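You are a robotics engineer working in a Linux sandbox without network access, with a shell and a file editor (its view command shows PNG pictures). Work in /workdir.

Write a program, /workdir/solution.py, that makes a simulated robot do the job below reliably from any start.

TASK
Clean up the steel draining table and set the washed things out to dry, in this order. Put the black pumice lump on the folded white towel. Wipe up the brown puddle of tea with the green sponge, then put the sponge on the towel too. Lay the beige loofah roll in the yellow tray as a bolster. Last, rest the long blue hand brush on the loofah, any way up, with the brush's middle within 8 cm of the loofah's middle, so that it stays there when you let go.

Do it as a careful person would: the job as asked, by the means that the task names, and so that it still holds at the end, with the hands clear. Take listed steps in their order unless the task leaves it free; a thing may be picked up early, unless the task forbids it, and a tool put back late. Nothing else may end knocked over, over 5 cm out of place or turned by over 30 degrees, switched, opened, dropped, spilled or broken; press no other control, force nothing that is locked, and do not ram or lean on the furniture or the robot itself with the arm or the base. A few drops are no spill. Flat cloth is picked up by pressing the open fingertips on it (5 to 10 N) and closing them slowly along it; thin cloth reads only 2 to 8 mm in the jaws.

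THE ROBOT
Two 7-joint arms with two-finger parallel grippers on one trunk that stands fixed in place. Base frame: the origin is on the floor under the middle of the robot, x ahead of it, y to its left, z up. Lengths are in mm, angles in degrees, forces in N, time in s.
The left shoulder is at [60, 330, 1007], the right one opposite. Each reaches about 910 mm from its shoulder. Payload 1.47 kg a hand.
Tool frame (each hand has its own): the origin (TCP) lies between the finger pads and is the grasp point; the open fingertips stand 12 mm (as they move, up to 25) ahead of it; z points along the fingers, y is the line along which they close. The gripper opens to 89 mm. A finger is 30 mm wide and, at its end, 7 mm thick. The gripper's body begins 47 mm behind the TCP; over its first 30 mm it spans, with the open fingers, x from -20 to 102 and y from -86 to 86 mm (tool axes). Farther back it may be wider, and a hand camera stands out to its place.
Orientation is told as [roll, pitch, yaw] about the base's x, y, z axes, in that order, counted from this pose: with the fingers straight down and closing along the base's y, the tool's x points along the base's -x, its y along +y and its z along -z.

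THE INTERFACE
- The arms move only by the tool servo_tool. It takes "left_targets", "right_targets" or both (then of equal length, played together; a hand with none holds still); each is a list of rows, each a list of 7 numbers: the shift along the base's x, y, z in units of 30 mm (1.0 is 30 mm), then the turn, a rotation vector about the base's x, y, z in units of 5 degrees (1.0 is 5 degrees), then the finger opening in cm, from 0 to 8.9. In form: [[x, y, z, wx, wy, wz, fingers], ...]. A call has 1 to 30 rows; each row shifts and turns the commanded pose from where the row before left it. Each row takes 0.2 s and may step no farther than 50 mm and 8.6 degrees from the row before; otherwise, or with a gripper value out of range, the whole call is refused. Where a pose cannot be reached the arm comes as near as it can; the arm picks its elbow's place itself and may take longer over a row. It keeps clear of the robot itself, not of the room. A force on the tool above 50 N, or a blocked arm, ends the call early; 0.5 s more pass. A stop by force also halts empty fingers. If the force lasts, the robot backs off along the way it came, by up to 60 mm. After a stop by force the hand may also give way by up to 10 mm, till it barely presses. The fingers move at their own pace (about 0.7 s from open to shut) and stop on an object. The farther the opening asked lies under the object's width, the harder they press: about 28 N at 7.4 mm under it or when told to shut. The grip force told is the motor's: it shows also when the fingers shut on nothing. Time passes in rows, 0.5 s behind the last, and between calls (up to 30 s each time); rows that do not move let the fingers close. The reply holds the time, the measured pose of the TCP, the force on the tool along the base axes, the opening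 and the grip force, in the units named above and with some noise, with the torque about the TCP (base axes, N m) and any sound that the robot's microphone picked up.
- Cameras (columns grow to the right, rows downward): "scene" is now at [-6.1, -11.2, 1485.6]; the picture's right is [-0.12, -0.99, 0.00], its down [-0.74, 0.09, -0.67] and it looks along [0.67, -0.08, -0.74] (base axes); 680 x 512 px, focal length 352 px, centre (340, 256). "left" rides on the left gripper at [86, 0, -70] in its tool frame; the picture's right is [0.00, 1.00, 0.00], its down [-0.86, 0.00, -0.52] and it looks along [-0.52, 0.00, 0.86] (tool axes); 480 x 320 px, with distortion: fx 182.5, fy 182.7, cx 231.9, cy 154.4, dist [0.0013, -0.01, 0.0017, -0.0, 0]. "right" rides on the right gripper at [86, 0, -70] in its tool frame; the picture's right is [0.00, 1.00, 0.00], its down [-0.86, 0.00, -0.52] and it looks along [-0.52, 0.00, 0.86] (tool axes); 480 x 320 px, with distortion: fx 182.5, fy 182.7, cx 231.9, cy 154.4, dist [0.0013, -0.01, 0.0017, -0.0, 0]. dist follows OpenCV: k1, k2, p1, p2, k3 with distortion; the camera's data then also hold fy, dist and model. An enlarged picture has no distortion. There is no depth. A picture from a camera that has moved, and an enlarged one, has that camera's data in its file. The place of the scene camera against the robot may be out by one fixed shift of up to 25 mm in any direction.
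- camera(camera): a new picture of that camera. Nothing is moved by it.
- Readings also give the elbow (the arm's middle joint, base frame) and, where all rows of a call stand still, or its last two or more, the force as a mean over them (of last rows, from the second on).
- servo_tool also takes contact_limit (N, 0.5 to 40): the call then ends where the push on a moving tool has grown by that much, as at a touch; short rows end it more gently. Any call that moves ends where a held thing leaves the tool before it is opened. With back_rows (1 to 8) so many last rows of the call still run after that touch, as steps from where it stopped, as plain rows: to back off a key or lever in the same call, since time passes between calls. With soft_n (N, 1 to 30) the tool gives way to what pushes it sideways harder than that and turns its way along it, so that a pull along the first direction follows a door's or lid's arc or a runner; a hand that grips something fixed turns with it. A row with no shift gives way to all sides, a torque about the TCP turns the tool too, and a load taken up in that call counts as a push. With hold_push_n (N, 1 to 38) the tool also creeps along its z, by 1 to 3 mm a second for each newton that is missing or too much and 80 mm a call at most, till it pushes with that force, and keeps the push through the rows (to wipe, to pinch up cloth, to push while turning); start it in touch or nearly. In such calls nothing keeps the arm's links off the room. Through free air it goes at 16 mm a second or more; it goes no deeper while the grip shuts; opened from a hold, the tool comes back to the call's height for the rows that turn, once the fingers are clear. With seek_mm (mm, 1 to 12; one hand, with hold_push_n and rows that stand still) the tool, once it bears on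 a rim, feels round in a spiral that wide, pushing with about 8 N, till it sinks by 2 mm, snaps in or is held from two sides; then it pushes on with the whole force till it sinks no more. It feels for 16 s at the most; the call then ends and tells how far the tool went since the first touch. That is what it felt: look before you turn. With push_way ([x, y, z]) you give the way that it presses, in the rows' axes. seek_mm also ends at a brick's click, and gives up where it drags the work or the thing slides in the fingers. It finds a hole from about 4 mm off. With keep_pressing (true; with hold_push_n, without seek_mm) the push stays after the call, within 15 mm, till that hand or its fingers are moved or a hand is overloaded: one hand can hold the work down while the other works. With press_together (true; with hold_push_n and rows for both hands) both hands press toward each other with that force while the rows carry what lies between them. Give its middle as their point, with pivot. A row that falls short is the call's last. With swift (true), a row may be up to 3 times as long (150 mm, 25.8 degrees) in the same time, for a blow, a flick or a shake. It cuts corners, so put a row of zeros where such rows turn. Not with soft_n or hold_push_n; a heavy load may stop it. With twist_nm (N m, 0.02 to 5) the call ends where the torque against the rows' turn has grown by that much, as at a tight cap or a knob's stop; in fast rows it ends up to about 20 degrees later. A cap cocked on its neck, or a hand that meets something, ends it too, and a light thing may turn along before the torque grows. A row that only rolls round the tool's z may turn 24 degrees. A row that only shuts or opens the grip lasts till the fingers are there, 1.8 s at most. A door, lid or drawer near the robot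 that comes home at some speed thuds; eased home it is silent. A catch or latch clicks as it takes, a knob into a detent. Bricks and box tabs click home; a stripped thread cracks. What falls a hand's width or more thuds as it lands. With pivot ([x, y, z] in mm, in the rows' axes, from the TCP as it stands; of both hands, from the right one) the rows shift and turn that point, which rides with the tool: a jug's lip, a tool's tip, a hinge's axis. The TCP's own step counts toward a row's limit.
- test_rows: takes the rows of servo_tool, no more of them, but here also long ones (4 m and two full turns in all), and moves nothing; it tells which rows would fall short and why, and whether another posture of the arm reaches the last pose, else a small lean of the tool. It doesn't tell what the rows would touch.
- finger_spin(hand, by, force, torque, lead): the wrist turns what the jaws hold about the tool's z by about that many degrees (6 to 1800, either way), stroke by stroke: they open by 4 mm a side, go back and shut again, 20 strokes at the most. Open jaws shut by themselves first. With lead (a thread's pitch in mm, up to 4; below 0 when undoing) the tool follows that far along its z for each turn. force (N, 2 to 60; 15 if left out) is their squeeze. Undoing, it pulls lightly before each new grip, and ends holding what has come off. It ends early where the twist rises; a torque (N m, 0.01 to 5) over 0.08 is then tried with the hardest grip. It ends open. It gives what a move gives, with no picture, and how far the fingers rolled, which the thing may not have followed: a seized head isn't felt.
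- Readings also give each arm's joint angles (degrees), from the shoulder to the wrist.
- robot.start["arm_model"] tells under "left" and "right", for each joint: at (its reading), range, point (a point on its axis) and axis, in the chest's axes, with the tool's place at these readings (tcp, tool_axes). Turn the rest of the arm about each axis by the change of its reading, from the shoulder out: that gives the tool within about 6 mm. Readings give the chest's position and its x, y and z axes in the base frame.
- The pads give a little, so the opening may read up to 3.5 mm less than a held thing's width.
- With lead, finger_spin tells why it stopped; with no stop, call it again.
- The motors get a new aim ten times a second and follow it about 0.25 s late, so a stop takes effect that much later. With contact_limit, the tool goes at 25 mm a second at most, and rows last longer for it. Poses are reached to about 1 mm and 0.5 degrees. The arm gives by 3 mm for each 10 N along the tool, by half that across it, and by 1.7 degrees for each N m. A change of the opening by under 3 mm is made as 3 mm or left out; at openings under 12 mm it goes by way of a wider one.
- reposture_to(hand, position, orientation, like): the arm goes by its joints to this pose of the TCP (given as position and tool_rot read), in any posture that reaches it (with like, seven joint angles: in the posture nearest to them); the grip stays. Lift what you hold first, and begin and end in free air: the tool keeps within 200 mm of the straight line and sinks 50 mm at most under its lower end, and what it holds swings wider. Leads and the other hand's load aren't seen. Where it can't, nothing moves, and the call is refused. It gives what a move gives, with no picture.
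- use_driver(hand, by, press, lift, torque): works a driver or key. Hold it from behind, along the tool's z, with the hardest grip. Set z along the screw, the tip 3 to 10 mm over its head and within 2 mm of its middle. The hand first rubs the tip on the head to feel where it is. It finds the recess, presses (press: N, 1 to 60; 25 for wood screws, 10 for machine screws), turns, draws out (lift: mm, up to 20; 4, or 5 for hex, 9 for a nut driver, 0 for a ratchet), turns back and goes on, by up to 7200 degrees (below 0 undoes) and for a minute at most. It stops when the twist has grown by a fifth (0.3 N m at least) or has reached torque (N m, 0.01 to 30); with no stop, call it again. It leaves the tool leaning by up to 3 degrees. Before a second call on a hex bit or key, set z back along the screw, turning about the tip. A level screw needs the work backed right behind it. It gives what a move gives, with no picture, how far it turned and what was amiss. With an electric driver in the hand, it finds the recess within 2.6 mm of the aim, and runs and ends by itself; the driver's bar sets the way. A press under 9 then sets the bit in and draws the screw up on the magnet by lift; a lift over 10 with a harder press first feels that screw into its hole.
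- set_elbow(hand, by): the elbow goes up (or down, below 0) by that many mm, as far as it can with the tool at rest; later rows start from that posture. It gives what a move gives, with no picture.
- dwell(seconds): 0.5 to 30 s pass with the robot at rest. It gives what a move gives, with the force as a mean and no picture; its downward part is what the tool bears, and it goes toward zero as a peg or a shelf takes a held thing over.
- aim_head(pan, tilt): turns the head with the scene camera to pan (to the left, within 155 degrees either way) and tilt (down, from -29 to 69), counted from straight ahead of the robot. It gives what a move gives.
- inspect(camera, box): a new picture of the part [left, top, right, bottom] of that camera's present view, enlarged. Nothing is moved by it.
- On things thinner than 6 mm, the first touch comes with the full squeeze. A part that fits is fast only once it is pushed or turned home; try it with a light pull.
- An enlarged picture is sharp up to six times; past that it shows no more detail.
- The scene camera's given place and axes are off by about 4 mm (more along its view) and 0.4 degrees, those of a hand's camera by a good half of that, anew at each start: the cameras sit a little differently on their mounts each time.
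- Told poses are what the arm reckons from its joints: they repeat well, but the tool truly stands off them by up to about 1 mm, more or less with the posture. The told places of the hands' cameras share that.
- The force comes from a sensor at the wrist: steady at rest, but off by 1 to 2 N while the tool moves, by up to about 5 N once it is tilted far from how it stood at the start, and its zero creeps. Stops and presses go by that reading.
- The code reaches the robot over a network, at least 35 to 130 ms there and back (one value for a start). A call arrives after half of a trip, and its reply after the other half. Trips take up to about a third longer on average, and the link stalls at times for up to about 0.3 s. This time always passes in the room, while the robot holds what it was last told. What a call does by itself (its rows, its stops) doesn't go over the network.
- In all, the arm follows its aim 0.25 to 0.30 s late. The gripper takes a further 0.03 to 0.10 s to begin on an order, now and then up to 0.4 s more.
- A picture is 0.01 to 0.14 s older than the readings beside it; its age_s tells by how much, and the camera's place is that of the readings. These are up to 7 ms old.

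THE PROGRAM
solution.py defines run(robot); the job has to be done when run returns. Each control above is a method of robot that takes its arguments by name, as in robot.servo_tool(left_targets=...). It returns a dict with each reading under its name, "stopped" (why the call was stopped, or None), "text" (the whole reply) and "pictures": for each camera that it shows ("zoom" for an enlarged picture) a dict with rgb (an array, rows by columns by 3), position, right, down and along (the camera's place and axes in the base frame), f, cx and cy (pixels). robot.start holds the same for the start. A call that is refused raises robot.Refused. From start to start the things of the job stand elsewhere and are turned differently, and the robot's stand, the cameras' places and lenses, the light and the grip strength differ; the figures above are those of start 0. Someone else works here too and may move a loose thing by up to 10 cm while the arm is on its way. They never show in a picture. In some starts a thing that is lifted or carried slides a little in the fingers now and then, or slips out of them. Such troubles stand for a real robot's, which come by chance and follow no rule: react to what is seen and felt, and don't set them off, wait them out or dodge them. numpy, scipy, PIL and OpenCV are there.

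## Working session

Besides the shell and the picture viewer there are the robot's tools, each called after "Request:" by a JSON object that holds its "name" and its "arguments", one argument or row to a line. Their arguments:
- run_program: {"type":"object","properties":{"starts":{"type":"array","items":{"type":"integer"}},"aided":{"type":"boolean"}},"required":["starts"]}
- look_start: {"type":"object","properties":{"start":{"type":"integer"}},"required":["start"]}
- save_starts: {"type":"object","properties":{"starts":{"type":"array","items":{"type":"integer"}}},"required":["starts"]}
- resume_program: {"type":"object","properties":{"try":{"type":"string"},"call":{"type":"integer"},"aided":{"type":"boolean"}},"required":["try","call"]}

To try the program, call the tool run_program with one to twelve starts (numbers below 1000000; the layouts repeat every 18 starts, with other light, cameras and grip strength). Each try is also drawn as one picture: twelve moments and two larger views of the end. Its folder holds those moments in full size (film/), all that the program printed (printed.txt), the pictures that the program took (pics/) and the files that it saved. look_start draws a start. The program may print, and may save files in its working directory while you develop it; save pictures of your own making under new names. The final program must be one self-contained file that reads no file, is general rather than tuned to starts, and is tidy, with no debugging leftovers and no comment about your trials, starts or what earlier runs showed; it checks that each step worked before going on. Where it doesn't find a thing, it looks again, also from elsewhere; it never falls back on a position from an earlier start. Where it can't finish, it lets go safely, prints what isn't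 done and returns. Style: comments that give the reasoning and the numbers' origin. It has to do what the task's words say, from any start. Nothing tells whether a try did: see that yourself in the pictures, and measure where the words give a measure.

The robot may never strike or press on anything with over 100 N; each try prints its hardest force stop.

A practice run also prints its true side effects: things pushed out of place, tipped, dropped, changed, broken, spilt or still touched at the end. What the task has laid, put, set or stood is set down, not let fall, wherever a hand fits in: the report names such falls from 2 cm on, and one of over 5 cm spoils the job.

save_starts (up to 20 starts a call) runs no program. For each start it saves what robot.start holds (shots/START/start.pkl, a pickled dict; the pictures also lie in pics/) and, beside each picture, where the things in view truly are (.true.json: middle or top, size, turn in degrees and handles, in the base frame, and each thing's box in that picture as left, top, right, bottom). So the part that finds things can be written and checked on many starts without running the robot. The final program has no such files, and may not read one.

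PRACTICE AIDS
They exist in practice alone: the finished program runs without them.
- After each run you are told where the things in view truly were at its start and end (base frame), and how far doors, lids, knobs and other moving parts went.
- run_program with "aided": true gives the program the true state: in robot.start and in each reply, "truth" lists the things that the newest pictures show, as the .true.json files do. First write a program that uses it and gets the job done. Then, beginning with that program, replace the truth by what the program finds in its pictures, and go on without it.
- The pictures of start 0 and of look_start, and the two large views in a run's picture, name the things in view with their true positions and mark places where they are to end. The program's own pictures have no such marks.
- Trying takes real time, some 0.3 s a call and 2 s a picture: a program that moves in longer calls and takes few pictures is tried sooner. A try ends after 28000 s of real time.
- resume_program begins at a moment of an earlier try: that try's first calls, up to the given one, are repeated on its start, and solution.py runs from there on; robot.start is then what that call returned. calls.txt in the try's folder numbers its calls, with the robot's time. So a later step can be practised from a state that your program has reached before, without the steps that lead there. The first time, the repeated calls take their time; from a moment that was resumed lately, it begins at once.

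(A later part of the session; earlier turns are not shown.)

```bash
cd /workdir && wc -l src/*.py && cat build.sh && cat src/g_body.py
```

```text
  102 src/a_geometry.py
  136 src/b_models.py
  294 src/c_vision.py
  166 src/d_world.py
  473 src/e_plan.py
   31 src/f_goals.py
  106 src/g_body.py
  523 src/h_job.py
 1831 total
#!/bin/sh
cd /workdir
if [ "$1" = final ]; then cat src/*.py > solution.py; else cat src/*.py dev/z_dev.py > solution.py; fi
python3 -m py_compile solution.py && wc -l solution.py; rm -rf __pycache__


# ---------------------------------------------------------------------------------------------------
# The robot
# ---------------------------------------------------------------------------------------------------

class Mishap(Exception):
    """Something went wrong that a fresh look and a new plan may mend."""


class Body:
    """The arms, fingers and cameras, in terms of poses."""

    def __init__(self, robot):
        self.robot, self.state = robot, robot.start
        self.opening = dict.fromkeys(HANDS, OPEN)      # as asked for
        self.head_shift = np.zeros(3)

    def tool(self, hand):
        roll, pitch, yaw = self.state[f"{hand}_tool_rot"]
        return frame(self.state[f"{hand}_position"], yaw, pitch, roll) @ FLIP

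    def twist(self, hand):
        return self.state[f"{hand}_joint angles"][6] * (1 if hand == "left" else -1)

    def width(self, hand):
        return self.state[f"{hand}_opening"]

    def gripping(self, hand):
        """The jaws are never told to shut fully, so they press only on something. The sponge gives 7 N."""
        return self.state[f"{hand}_grasp_force"] > 2.5

    def rows(self, hand, poses):
        return [[*((b - a)[:3, 3] / 30).tolist(),
                 *(Rotation.from_matrix(b[:3, :3] @ a[:3, :3].T).as_rotvec(degrees=True) / 5).tolist(),
                 self.opening[hand] / 10] for a, b in zip(poses, poses[1:])]

    def follow(self, paths, **options):
        """Move one hand or both through lists of poses. Returns why that ended early, or None."""
        length = max(map(len, paths.values()))
        rows = {hand: self.rows(hand, poses + poses[-1:] * (length - len(poses))) for hand, poses in paths.items()}
        for first in range(0, length - 1, 30):
            self.state = self.robot.servo_tool(**{f"{hand}_targets": rows[hand][first:first + 30] for hand in rows},
                                               **options)
            if self.state["stopped"]:
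                return self.state["stopped"]
        return None

    def swing(self, paths):
        """Follow long paths with the elbows up. An arm lets its elbow drift sideways as the hand leans
        over, and the drying rack hangs only 240 mm beside the right shoulder, at the elbow's height."""
        leaning = max(np.linalg.norm(coordinates(poses[-1])[3:6] - coordinates(poses[0])[3:6])
                      for poses in paths.values())
        length = max(map(len, paths.values())) - 1
        stride = int(np.ceil(length / max(np.ceil(leaning / 30), 1)))
        for first in range(0, length, stride):
            stopped = self.follow({hand: poses[min(first, len(poses) - 1):first + stride + 1]
                                   for hand, poses in paths.items()})
            if stopped:
                return stopped
            for hand in paths:
                across = np.cross(backed(self.tool(hand), 247)[:3, 3] - SHOULDER[hand], UP)
                if abs((self.state[f"{hand}_elbow"] - SHOULDER[hand]) @ across) > 75 * np.linalg.norm(across):
                    self.state = self.robot.set_elbow(hand=hand, by=120)
                    if self.state["stopped"]:
                        return self.state["stopped"]
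        return None

    def line(self, hand, goal, step=32.0):
        return sweep(ends(hand, self.tool(hand), goal, self.twist(hand)), step, min(step / 2, 6.5))

    def slide(self, hand, goal, step=32.0, **options):
        return self.follow({hand: self.line(hand, goal, step)}, **options)

    def fingers(self, hand, opening, step=OPEN):
        """Open or shut a hand. If it opens in small steps, what it lets go settles between the pads."""
        self.opening[hand] = float(opening)
        widths = [*np.arange(self.width(hand) + step, opening, step).tolist(), *[self.opening[hand]] * 2]
        self.state = self.robot.servo_tool(**{f"{hand}_targets": [[0] * 6 + [width / 10] for width in widths]})

    def folded_over(self, hand):
        return self.state[f"{hand}_joint angles"][5] < 0

    def unfold(self, hand, goal):
        """Go to a pose in the usual posture, with the elbow up and the wrist bent down, if there is a way."""
        orientation = Rotation.from_matrix((goal @ FLIP)[:3, :3]).as_euler("xyz", degrees=True)
        with suppress(self.robot.Refused):
            self.state = self.robot.reposture_to(hand=hand, position=goal[:3, 3].tolist(),
                                                 orientation=orientation.tolist(), like=[0, -25, 0, 115, 0, 90, 0])
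        return self.state["stopped"]

    def view(self, camera, box=None):
        """A picture from a hand or from the head; the head's may be of a part only, enlarged."""
        if box is None:
            picture = self.robot.camera(camera=camera)["pictures"][camera]
        else:
            picture = self.robot.inspect(camera=camera, box=box)["pictures"]["zoom"]
        in_the_way = []
        for hand in HANDS:
            if hand == camera:
                in_the_way += skins(before_own_camera(self.width(hand)), self.tool(hand))
            else:
                in_the_way += skins(hand_boxes(self.width(hand)), self.tool(hand)) + arm_solids(
                    self.robot.start["arm_model"][hand], self.state[f"{hand}_joint angles"],
                    frame(self.state["chest position"]))
        return View(picture, in_the_way, self.head_shift * (camera == "scene"))
```

```bash
cd /workdir && cat src/h_job.py
```

```text
# ---------------------------------------------------------------------------------------------------
# The job
# ---------------------------------------------------------------------------------------------------

class Failure(Exception):
    """The job cannot be finished."""


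def resting_pose(hand, table_yaw):
    """Beside the table's front corner, where the arm hides nothing from the head."""
    side = 1 if hand == "left" else -1
    return frame(SHOULDER[hand], table_yaw) @ looking((280, side * 120, 90), side * 20)


class Worker:
    """Looks at things, carries them about and keeps track of what is where."""

    def __init__(self, robot):
        self.body = Body(robot)
        self.world = self.overview = None
        self.held = self.hold = None     # the name of the thing in hand, and how it is held
        self.laid = {}                   # what each thing was set down on, unless it fell
        self.ridge = None                # the loofah's exact pose, until anything touches it
        self.refused = []                # hands and poses that did not work

    # ----- Looking -----

    def survey(self):
        """Find the table and what is on it, and correct the head's camera by those of the hands."""
        body = self.body
        pan, tilt = body.state["head pan, tilt"]
        body.swing({hand: body.line(hand, resting_pose(hand, 0)) for hand in HANDS})
        for turn in (0, -35, 35, -70, 70):
            if turn:
                body.state = body.robot.aim_head(pan=pan + turn, tilt=tilt)
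            self.overview = body.view("scene")
            table, score = find_table(self.overview)
            if score > 0.9:      # four plain edges score 1.2 or more, four hidden ones 0.7
                break
        else:
            raise Failure("the table was not found")
        if abs(bearing(table[:3, 0])) > 10:
            body.swing({hand: body.line(hand, resting_pose(hand, bearing(table[:3, 0]))) for hand in HANDS})
            self.overview = body.view("scene")
            table, _ = find_table(self.overview)

        self.world = World(table)
        head = self.view("scene")
        self.world.update([head])
        self.travel({"left": self.viewpoint("left", 170), "right": self.viewpoint("right", -190)})
        views = [self.view(hand) for hand in HANDS]
        pairs = []
        for view, name in product(views, ("sponge", "cup", "tray", "loofah", "brush")):
            if name in self.world.poses:
                seen = Fitter(name, [view], self.world.poses).refine(self.world.poses[name], step=16)
                if seen.fit > 0.6 and seen.seen > 0.7:
                    pairs.append((self.world.poses[name][:3, 3], seen.pose[:3, 3]))
        if len(pairs) >= 3:
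            middle = head.project(table[None, :3, 3])
            body.head_shift = camera_shift(head.position, pairs)
            head.position += body.head_shift
            self.world = World(frame(head.unproject(middle, TOP)[0], bearing(table[:3, 0])))
        for view in (head, *views):
            view.set_table(self.world.table)
        self.world.update([head, *views])

    def viewpoint(self, hand, y, x=-50):
        """A pose from which a hand's camera sees a third of the table, 300 mm from the shelf's front."""
        return into_reach(hand, self.world.table @ looking((x, y, 240), 0, 15), 320, 620)

    def view(self, camera, around=None):
        """The head's picture is enlarged to the table and what stands on it, or to some points."""
        box = None
        if camera == "scene":
            if around is None:
                around = carried(self.world.table, np.r_[ROOM[0].skin * (1.1, 1.15, 0), [(200, 0, 190)]])
            pixels = self.overview.project(around)
            box = np.clip([pixels.min(0), pixels.max(0)], 0, self.overview.size).astype(int).ravel().tolist()
        view = self.body.view(camera, box)
        view.set_table(self.world.table)
        return view

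    def look(self, *hands):
        """Bring the world up to date. A hand that leans far over sees the blue walls, not the table."""
        views = [self.view("scene")] + [self.view(hand) for hand in hands if lean(self.body.tool(hand)) < 60]
        if self.held:
            self.track_held(views)
            for view in views:
                view.hide(covering(self.held, self.world.poses[self.held]))
        self.world.update(views, self.held)
        return views

    def track_held(self, views):
        """A thing can slide between the pads only in their plane: two shifts and a turn. Only the brush
        needs watching; the others are set down by touch, with room to spare all round."""
        tool, grip = self.body.tool(self.hold.hand), self.hold.grip
        pose = tool @ inverse(grip.tool)
        if self.held == "brush":
            # At the TCP: x runs along the brush, y from pad to pad and z out of the hand.
            roll = bearing(np.cross(grip.tool[:3, 2], (1, 0, 0))[1:])
            pads = pose @ frame(grip.tool[:3, 3], roll=roll)

            def slid(x, z, pitch):
                return pads @ frame((x, 0, z), pitch=pitch) @ inverse(pads) @ pose

            fitter = Fitter(self.held, views, {})
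            area = partial(fitter.area, weights=fitter.weights(pose))
            turned = max((slid(0, z, pitch) for z, pitch in product((0, 10), range(-36, 37, 6))), key=area)
            seen = max((fitter.refine(seed, ("x", "z", "pitch"), price=12, roll=roll) for seed in (pose, turned)),
                       key=lambda sighting: area(sighting.pose))
            # This far above the table the head's camera may be 10 mm out, and twice that along a thing that
            # points away from it. A slide has to explain a sixth more of the brush than such an error does.
            doubt = 12 if len(views) > 1 else 22
            unslid = max(area(slid(*error))
                         for error in product(np.linspace(-doubt, doubt, 7), range(-10, 11, 2), (-2, 0, 2)))
            if seen.fit > 0.5 and seen.seen > 0.5 and area(seen.pose) > unslid + 800:
                slide = inverse(pads) @ seen.pose @ inverse(pose) @ pads
                x, z = slide[0, 3], max(slide[2, 3], -grip.slid)       # nothing slides up into the hand
                pose, grip = slid(x * (abs(x) > doubt), z, bearing(slide[0, ::2])), grip._replace(slid=grip.slid + z)
        self.world.assume(self.held, pose)
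        self.hold = Hold(self.hold.hand, grip._replace(tool=inverse(pose) @ tool))

    def look_round(self):
        """Look from one place after another, for as long as the caller goes on. What is in hand stays
        over the table meanwhile, and the other hand out of its way."""
        movers = [self.hold.hand] if self.held else HANDS
        self.rest(*([other(self.hold.hand)] if self.held else HANDS))
        yield self.look()
        for hand, y, x in (("left", 60, -80), ("right", -200, -50), ("left", 270, -50), ("right", -20, 20)):
            if hand in movers:
                self.rest(other(hand))
                self.travel({hand: self.viewpoint(hand, y, x)})
                yield self.look(hand)

    def find(self, *names):
        """Make sure of where some things are. One that stays hidden is taken to be where it last was."""
        missing = set(names) - set(self.world.poses if self.held else self.world.fresh)
        for _ in self.look_round() if missing else ():
            missing -= self.world.fresh
            if not missing:
                break
        for name in names:
            if name not in self.world.poses:
                raise Failure(f"the {name} cannot be found")

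    def examine(self, name):
        """Look at a thing from close by, with empty hands. Two views from opposite sides tell its height
        and tilt, and cancel the pull of its shadow on the outline."""
        hand, tools = self.planner(None).vantage(self.world.poses[name])
        if not tools:
            raise Mishap(f"the {name} cannot be looked at closely")
        self.rest(other(hand))
        views = [self.view("scene")]
        for tool in tools:
            self.travel({hand: tool})
            views.append(self.view(hand))
        self.world.update(views)

    # ----- Moving -----

    def planner(self, name):
        return Planner(self.world, name, self.refused)

    def refuse(self, hand, tool, problem):
        self.refused.append((hand, tool))
        raise Mishap(problem)

    def check(self, stopped=None):
        """After any move: whether the thing is still in hand, and whether the move came to its end."""
        if self.held and not self.body.gripping(self.hold.hand):
            name, (hand, grip) = self.held, self.hold
            self.held = self.hold = self.ridge = None
            self.world.lose(name)
            self.world.exact.clear()      # it may have knocked the others
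            self.body.fingers(hand, min(grip.width + 10, OPEN))
            self.draw_back(hand)
            raise Mishap(f"the {name} slipped out of the {hand} hand")
        if stopped:
            raise Mishap(stopped)

    def travel(self, goals):
        """Take hands to poses in free air, round whatever is in the way."""
        body, paths = self.body, {}
        for hand, goal in goals.items():
            load = np.zeros((0, 4))
            solids = [(body.tool(other(hand)), box) for box in hand_boxes(body.width(other(hand)))]
            if self.held and hand == self.hold.hand:
                load = placed(inverse(self.hold.grip.tool), thing_balls(self.held))
            elif self.held:
                pose = body.tool(self.hold.hand) @ inverse(self.hold.grip.tool)
                solids += [(pose, box) for box in SHAPES[self.held].solid]
            paths[hand] = self.planner(self.held).path(hand, body.tool(hand), goal, body.twist(hand),
                                                       max(body.opening[hand], body.width(hand)), load, solids)
            if paths[hand] is None:
                self.refuse(hand, goal, f"the {hand} hand has no clear path")
        self.check(body.swing(paths))

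    def approach(self, hand, goal, purpose):
        """Take one hand exactly to a pose in free air; purpose is the pose that it is to go on to."""
        body = self.body
        if body.folded_over(hand):       # that costs 150 mm of reach
            clear = shifted(self.viewpoint(hand, SHOULDER[hand][1] / 3, -200), 60 * UP)
            self.travel({hand: clear})
            self.check(body.unfold(hand, clear))
        try:
            self.travel({hand: goal})
        except Mishap:
            self.refused.append((hand, purpose))
            raise
        if 2 < apart(body.tool(hand), goal)[0] < 25:     # a load may have kept the hand from it
            self.check(body.slide(hand, goal))
        if not nearly(body.tool(hand), goal, 8, 4):
            self.refuse(hand, purpose, f"the {hand} arm fell short")

    def rest(self, *hands):
        goals = {hand: resting_pose(hand, bearing(self.world.table[:3, 0])) for hand in hands}
        goals = {hand: goal for hand, goal in goals.items() if apart(self.body.tool(hand), goal)[0] > 40}
        if goals:
            self.travel(goals)

    def draw_back(self, hand):
        self.body.slide(hand, into_reach(hand, backed(self.body.tool(hand), STAND_OFF), 260, 645), step=15)

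    def close_on(self, hold, tool, play=8.0):
        """Bring open fingers round a thing, feeling for anything in their way, and shut them. They may stay
        wider than the thing by the play."""
        body, (hand, grip) = self.body, hold
        stopped = body.slide(hand, backed(tool, 55)) or body.slide(hand, tool, step=6, contact_limit=6)
        if apart(body.tool(hand), tool)[0] > 6:
            problem = stopped or f"the {hand} arm fell short"
        else:
            opening, before = body.opening[hand], body.tool(hand)
            body.fingers(hand, grip.squeeze)
            # Pads that bear on a slope, or on the wrong part, push the hand away or stay too far apart.
            if body.gripping(hand) and body.width(hand) < grip.width + play and nearly(body.tool(hand), before, 6, 4):
                return
            problem = f"the {hand} hand got no proper hold"
            body.fingers(hand, opening)
        self.draw_back(hand)
        self.refuse(hand, tool, problem)

    def take(self, name, hold):
        """Pick a thing up, unless it turns out to have moved: that calls for a new plan."""
        body, (hand, grip), planned = self.body, hold, self.world.poses[name]
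        self.rest(other(hand))
        body.opening[hand] = OPEN
        self.approach(hand, into_reach(hand, backed(planned @ grip.tool, STAND_OFF + 10)), planned @ grip.tool)
        self.look(hand)
        if name not in self.world.fresh:
            self.refuse(hand, planned @ grip.tool, f"the {name} is not to be seen where it was")
        pose = self.world.poses[name]
        cost, opening = self.planner(name).taking(hold)
        if cost == NEVER or not nearly(pose, planned, 20, 25):
            return
        body.fingers(hand, opening)
        self.laid.pop(name, None)
        # The loofah and the brush read true to 0.6 mm; the tray's wall, if caught with them, adds 2.5.
        self.close_on(hold, pose @ grip.tool, 1.5 if name in ("loofah", "brush") else 8)
        self.held, self.hold = name, hold
        self.check(body.slide(hand, into_reach(hand, shifted(body.tool(hand), 50 * UP), 260, 645), step=12))

    def hand_over(self, meeting, taker):
        """Pass the thing to the other hand, unless it turns out to have slid too far for the grip chosen."""
        body, giver = self.body, self.hold.hand
        self.rest(taker.hand)
        self.approach(giver, meeting @ self.hold.grip.tool, meeting @ self.hold.grip.tool)
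        body.opening[taker.hand] = min(taker.grip.width + 33, OPEN)
        self.approach(taker.hand, backed(meeting @ taker.grip.tool, STAND_OFF), meeting @ taker.grip.tool)
        self.look()
        pose = self.world.poses[self.held]
        if sharing(self.hold.grip, taker.grip) == NEVER or not nearly(pose, meeting, 30, 20):
            return
        self.close_on(taker, pose @ taker.grip.tool)
        body.fingers(giver, min(self.hold.grip.width + 33, OPEN))
        self.hold = taker
        self.draw_back(giver)
        self.check()
        self.rest(giver)

    def touch_down(self, tool):
        """Lower what is in hand until something bears it. The wrist's reading wavers by up to 2 N in motion.
        A thing that has slid down in the fingers touches early; the tray's rim would be 36 mm early."""
        body, hand = self.body, self.hold.hand
        stopped = body.slide(hand, shifted(tool, 14 * UP), step=5, contact_limit=4) \
            or body.slide(hand, shifted(tool, -16 * UP), step=2, contact_limit=2.5)
        self.check()
        if not stopped or body.tool(hand)[2, 3] - tool[2, 3] > 25:
            self.check(body.slide(hand, into_reach(hand, shifted(tool, HOVER * UP))))
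            self.refuse(hand, tool, f"the {self.held} met {'something' if stopped else 'nothing'} on its way down")

    def let_go(self):
        hand, grip = self.hold
        self.body.fingers(hand, release_opening(grip), step=5)
        self.held = self.hold = None
        self.draw_back(hand)

    def put(self, goal):
        """Set the thing down at a goal, unless what it is to lie on turns out to have moved."""
        body, world, name, hand = self.body, self.world, self.held, self.hold.hand
        bearer = world.poses.get(goal.bearer, world.table)
        tool = goal.pose @ self.hold.grip.tool
        self.rest(other(hand))
        self.approach(hand, into_reach(hand, shifted(tool, HOVER * UP)), tool)
        self.look(hand)
        if not nearly(world.poses.get(goal.bearer, world.table), bearer, 10, 7) \
                or self.planner(name).leaving(self.hold, goal) == NEVER:
            return
        tool = goal.pose @ self.hold.grip.tool
        self.check(body.slide(hand, shifted(tool, 42 * UP)))
        if goal.bearer == "loofah":
            self.ridge = None
        self.touch_down(tool)
        self.laid[name] = goal.bearer
        pose = shifted(goal.pose, (body.tool(hand) - tool)[:3, 3] * (1, 1, 0))
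        world.assume(name, pose)
        self.let_go()
        self.look(hand)
        self.find(name)
        if name == "loofah":       # the pads have centred it across its axis; along that, the cameras know better
            self.ridge = pose @ frame(local(pose, world.poses[name][:3, 3]) * (1, 0, 0))

    def follow(self, name, route):
        """Take the next step of a route."""
        if route.cost == NEVER:
            self.refused.clear()
            if not self.held:
                self.examine(name)
            raise Mishap(f"no way was found to move the {name}")
        if not self.held:
            self.take(name, route.hold)
        elif route.meeting is not None:
            self.hand_over(route.meeting, route.taker)
        else:
            self.put(route.goal)

    def advance(self, name, goals, via=None):
        self.follow(name, self.planner(name).route(goals, self.hold, via))

    def set_aside(self, name):
        """Take the next step towards laying a thing on a clear part of the table."""
        planner = self.planner(name)
        self.follow(name, planner.one_leg(planner.staging(), self.hold))


Step = namedtuple("Step", "words thing work done")


class Job(Worker):
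    """The steps in their order, each with the test of whether it is done."""

    def __init__(self, robot):
        super().__init__(robot)
        self.wipes = 0
        self.steps = [
            Step("put the pumice on the towel", "pumice", self.pumice_to_towel,
                 partial(self.lies_on, "pumice", "towel")),
            Step("wipe up the tea", "sponge", self.wipe, self.dry),
            Step("put the sponge on the towel", "sponge", self.sponge_to_towel,
                 partial(self.lies_on, "sponge", "towel")),
            Step("lay the loofah in the tray", "loofah", self.loofah_to_tray,
                 partial(self.lies_on, "loofah", "tray")),
            Step("rest the brush on the loofah", "brush", self.brush_to_loofah, self.brush_rests)]

    def lies_on(self, name, bearer, margin=20):
        """It was set down there, and its middle is still well within the bearer's outline."""
        return self.laid.get(name) == bearer and name in self.world.poses \
            and self.world.over(bearer, self.world.poses[name][:3, 3], margin)

    def dry(self):
        return self.wipes > 0 and not len(self.world.wet)

    def brush_rests(self):
        """On the roll, its middle is 60 mm higher than the roll's; anywhere else, 10 mm at most."""
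        if not self.lies_on("brush", "loofah", -10):
            return False
        offset = self.world.poses["brush"][:3, 3] - self.world.poses["loofah"][:3, 3]
        return offset[2] > 45 and np.linalg.norm(offset) < 78

    def pumice_to_towel(self):
        self.find("pumice", "towel")
        self.advance("pumice", on_towel(self.world, "pumice"))

    def sponge_to_towel(self, via=None):
        self.find("sponge", "towel")
        self.advance("sponge", on_towel(self.world, "sponge"), via)

    def loofah_to_tray(self):
        """A loofah that has slipped into the tray is laid afresh, unless no finger fits in beside it."""
        self.find("loofah", "tray")
        route = self.planner("loofah").route(in_tray(self.world), self.hold)
        middle = self.world.poses["loofah"][:3, 3]
        if route.cost > 12 and not self.held and self.world.over("tray", middle, 20) and middle[2] < LEVEL["rim"]:
            self.laid["loofah"] = "tray"
        else:
            self.follow("loofah", route)

    def brush_to_loofah(self):
        """The brush stays on the roll only within 5 mm of its ridge. The hand that laid the roll knew its
        place to 2 mm. If it has been touched or moved since, a close look with nothing in the way is good to 3."""
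        world = self.world
        self.find("brush", "tray")
        if not self.held and world.over("tray", world.poses["brush"][:3, 3], -15):
            return self.set_aside("brush")
        self.find("loofah")
        loofah = world.poses["loofah"]
        if self.ridge is not None and apart(self.ridge, loofah)[0] < 14 \
                and turn_between("loofah", self.ridge, loofah) < 8:
            self.advance("brush", on_loofah(self.ridge))
            if self.laid.get("brush") == "loofah" and not self.brush_rests():
                self.examine("brush")
        elif self.held:
            self.set_aside("brush")
        else:
            self.laid.pop("brush", None)
            self.examine("loofah")
            self.ridge = world.poses["loofah"] if "loofah" in world.fresh else None

    def find_tea(self):
        """The puddle is the plainest patch that is broad: it is some 65 mm across at its narrowest, and
        streaks and mirror images are under 30."""
        for views in self.look_round():
            for patch in (patch for view in views for patch in self.world.tea(view)[0]):
                if min(cv2.minAreaRect(patch[:, :2].astype(np.float32))[1]) > 30:
                    self.world.wet = patch
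                    return
        raise Failure("the tea cannot be found")

    def wipe(self):
        """Fetch the sponge, or wipe with it once over all that is wet and look at the result."""
        body, world = self.body, self.world
        if not self.held:
            self.find("sponge")
            return self.sponge_to_towel([frame(world.wet.mean(0), yaw) @ world.stance_of("sponge")
                                         for yaw in range(0, 360, 30)])
        hand, grip = self.hold
        self.rest(other(hand))
        self.look(hand)
        for lane in self.planner("sponge").strokes(self.hold, world.wet):
            tools = [pose @ grip.tool for pose in lane]
            self.approach(hand, shifted(tools[0], 35 * UP), tools[0])
            self.touch_down(tools[0])
            # 6 N flattens the sponge on the steel and still leaves the fingertips off it.
            self.check(body.follow({hand: tools + tools[-2::-1]}, hold_push_n=6, push_way=[0, 0, -1]))
            self.check(body.slide(hand, shifted(body.tool(hand), 40 * UP), step=15))
        self.wipes += 1
        aside = 200 * np.sign(SHOULDER[hand][1]) * world.table[:3, 1] + 90 * UP
        self.travel({hand: into_reach(hand, shifted(body.tool(hand), aside))})
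        self.look()
        world.recheck_tea(self.view("scene", world.wet.mean(0) + 110 * DIRECTIONS * (1, 1, 0)))

    def undone(self):
        return [step for step in self.steps if not step.done()]

    def due(self):
        """What five rounds of wiping have not removed will not come off, and need not hold up the rest."""
        return [step for step in self.undone() if step.work != self.wipe or self.wipes < 5]

    def next_move(self):
        """Do the next part of the first step that is due. Returns whether none is left."""
        if not self.wipes and not len(self.world.wet):
            self.find_tea()
        elif not self.due():
            self.rest(*HANDS)
            self.look()
            self.find("pumice", "sponge", "brush")
            self.rest(*HANDS)
            return not self.due()
        elif self.held in (None, self.due()[0].thing):
            self.due()[0].work()
        else:
            self.set_aside(self.held)
        return False

    def free_hand(self):
        if self.held:
            self.set_aside(self.held)
        return not self.held

    def wind_up(self):
        """Leave the table safe: nothing in hand, and the hands clear of it. Where no clear place can be
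        reached, the thing is lowered on to whatever is under it; it is never dropped."""
        setbacks = Failure, Mishap, self.body.robot.Refused
        with suppress(*setbacks):
            self.persist(self.free_hand, 6)
        with suppress(*setbacks):
            if self.held:
                tool = self.body.tool(self.hold.hand)
                if self.body.slide(self.hold.hand, shifted(tool, (TOP - tool[2, 3]) * UP), step=5, contact_limit=3):
                    self.let_go()
            if not self.held:
                self.rest(*HANDS)

    def persist(self, move, tries):
        """Make moves until one reports the end, with a fresh look after every mishap."""
        mishaps = []
        for _ in range(tries):
            try:
                if move():
                    return True
            except (Mishap, self.body.robot.Refused) as mishap:
                mishaps.append(str(mishap))
                if mishaps.count(str(mishap)) > 10:
                    raise Failure(f"again and again {mishap}") from None
                print(f"Trying again: {mishap}.")
                self.look(*[hand for hand in HANDS if self.world.on_table(self.body.tool(hand)[:3, 3], -50)])
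        return False


def run(robot):
    job = Job(robot)
    try:
        job.survey()
        if job.persist(job.next_move, 70) and not job.undone():      # some 14 moves, if nothing goes wrong
            print("All done.")
            return
        print("Giving up after too many tries.")
    except (Failure, Mishap, robot.Refused) as failure:
        print(f"Giving up: {failure}.")
    if job.world:
        job.wind_up()
    print(f"Not done: {'; '.join(step.words for step in job.undone()) or 'the last check'}.")
```

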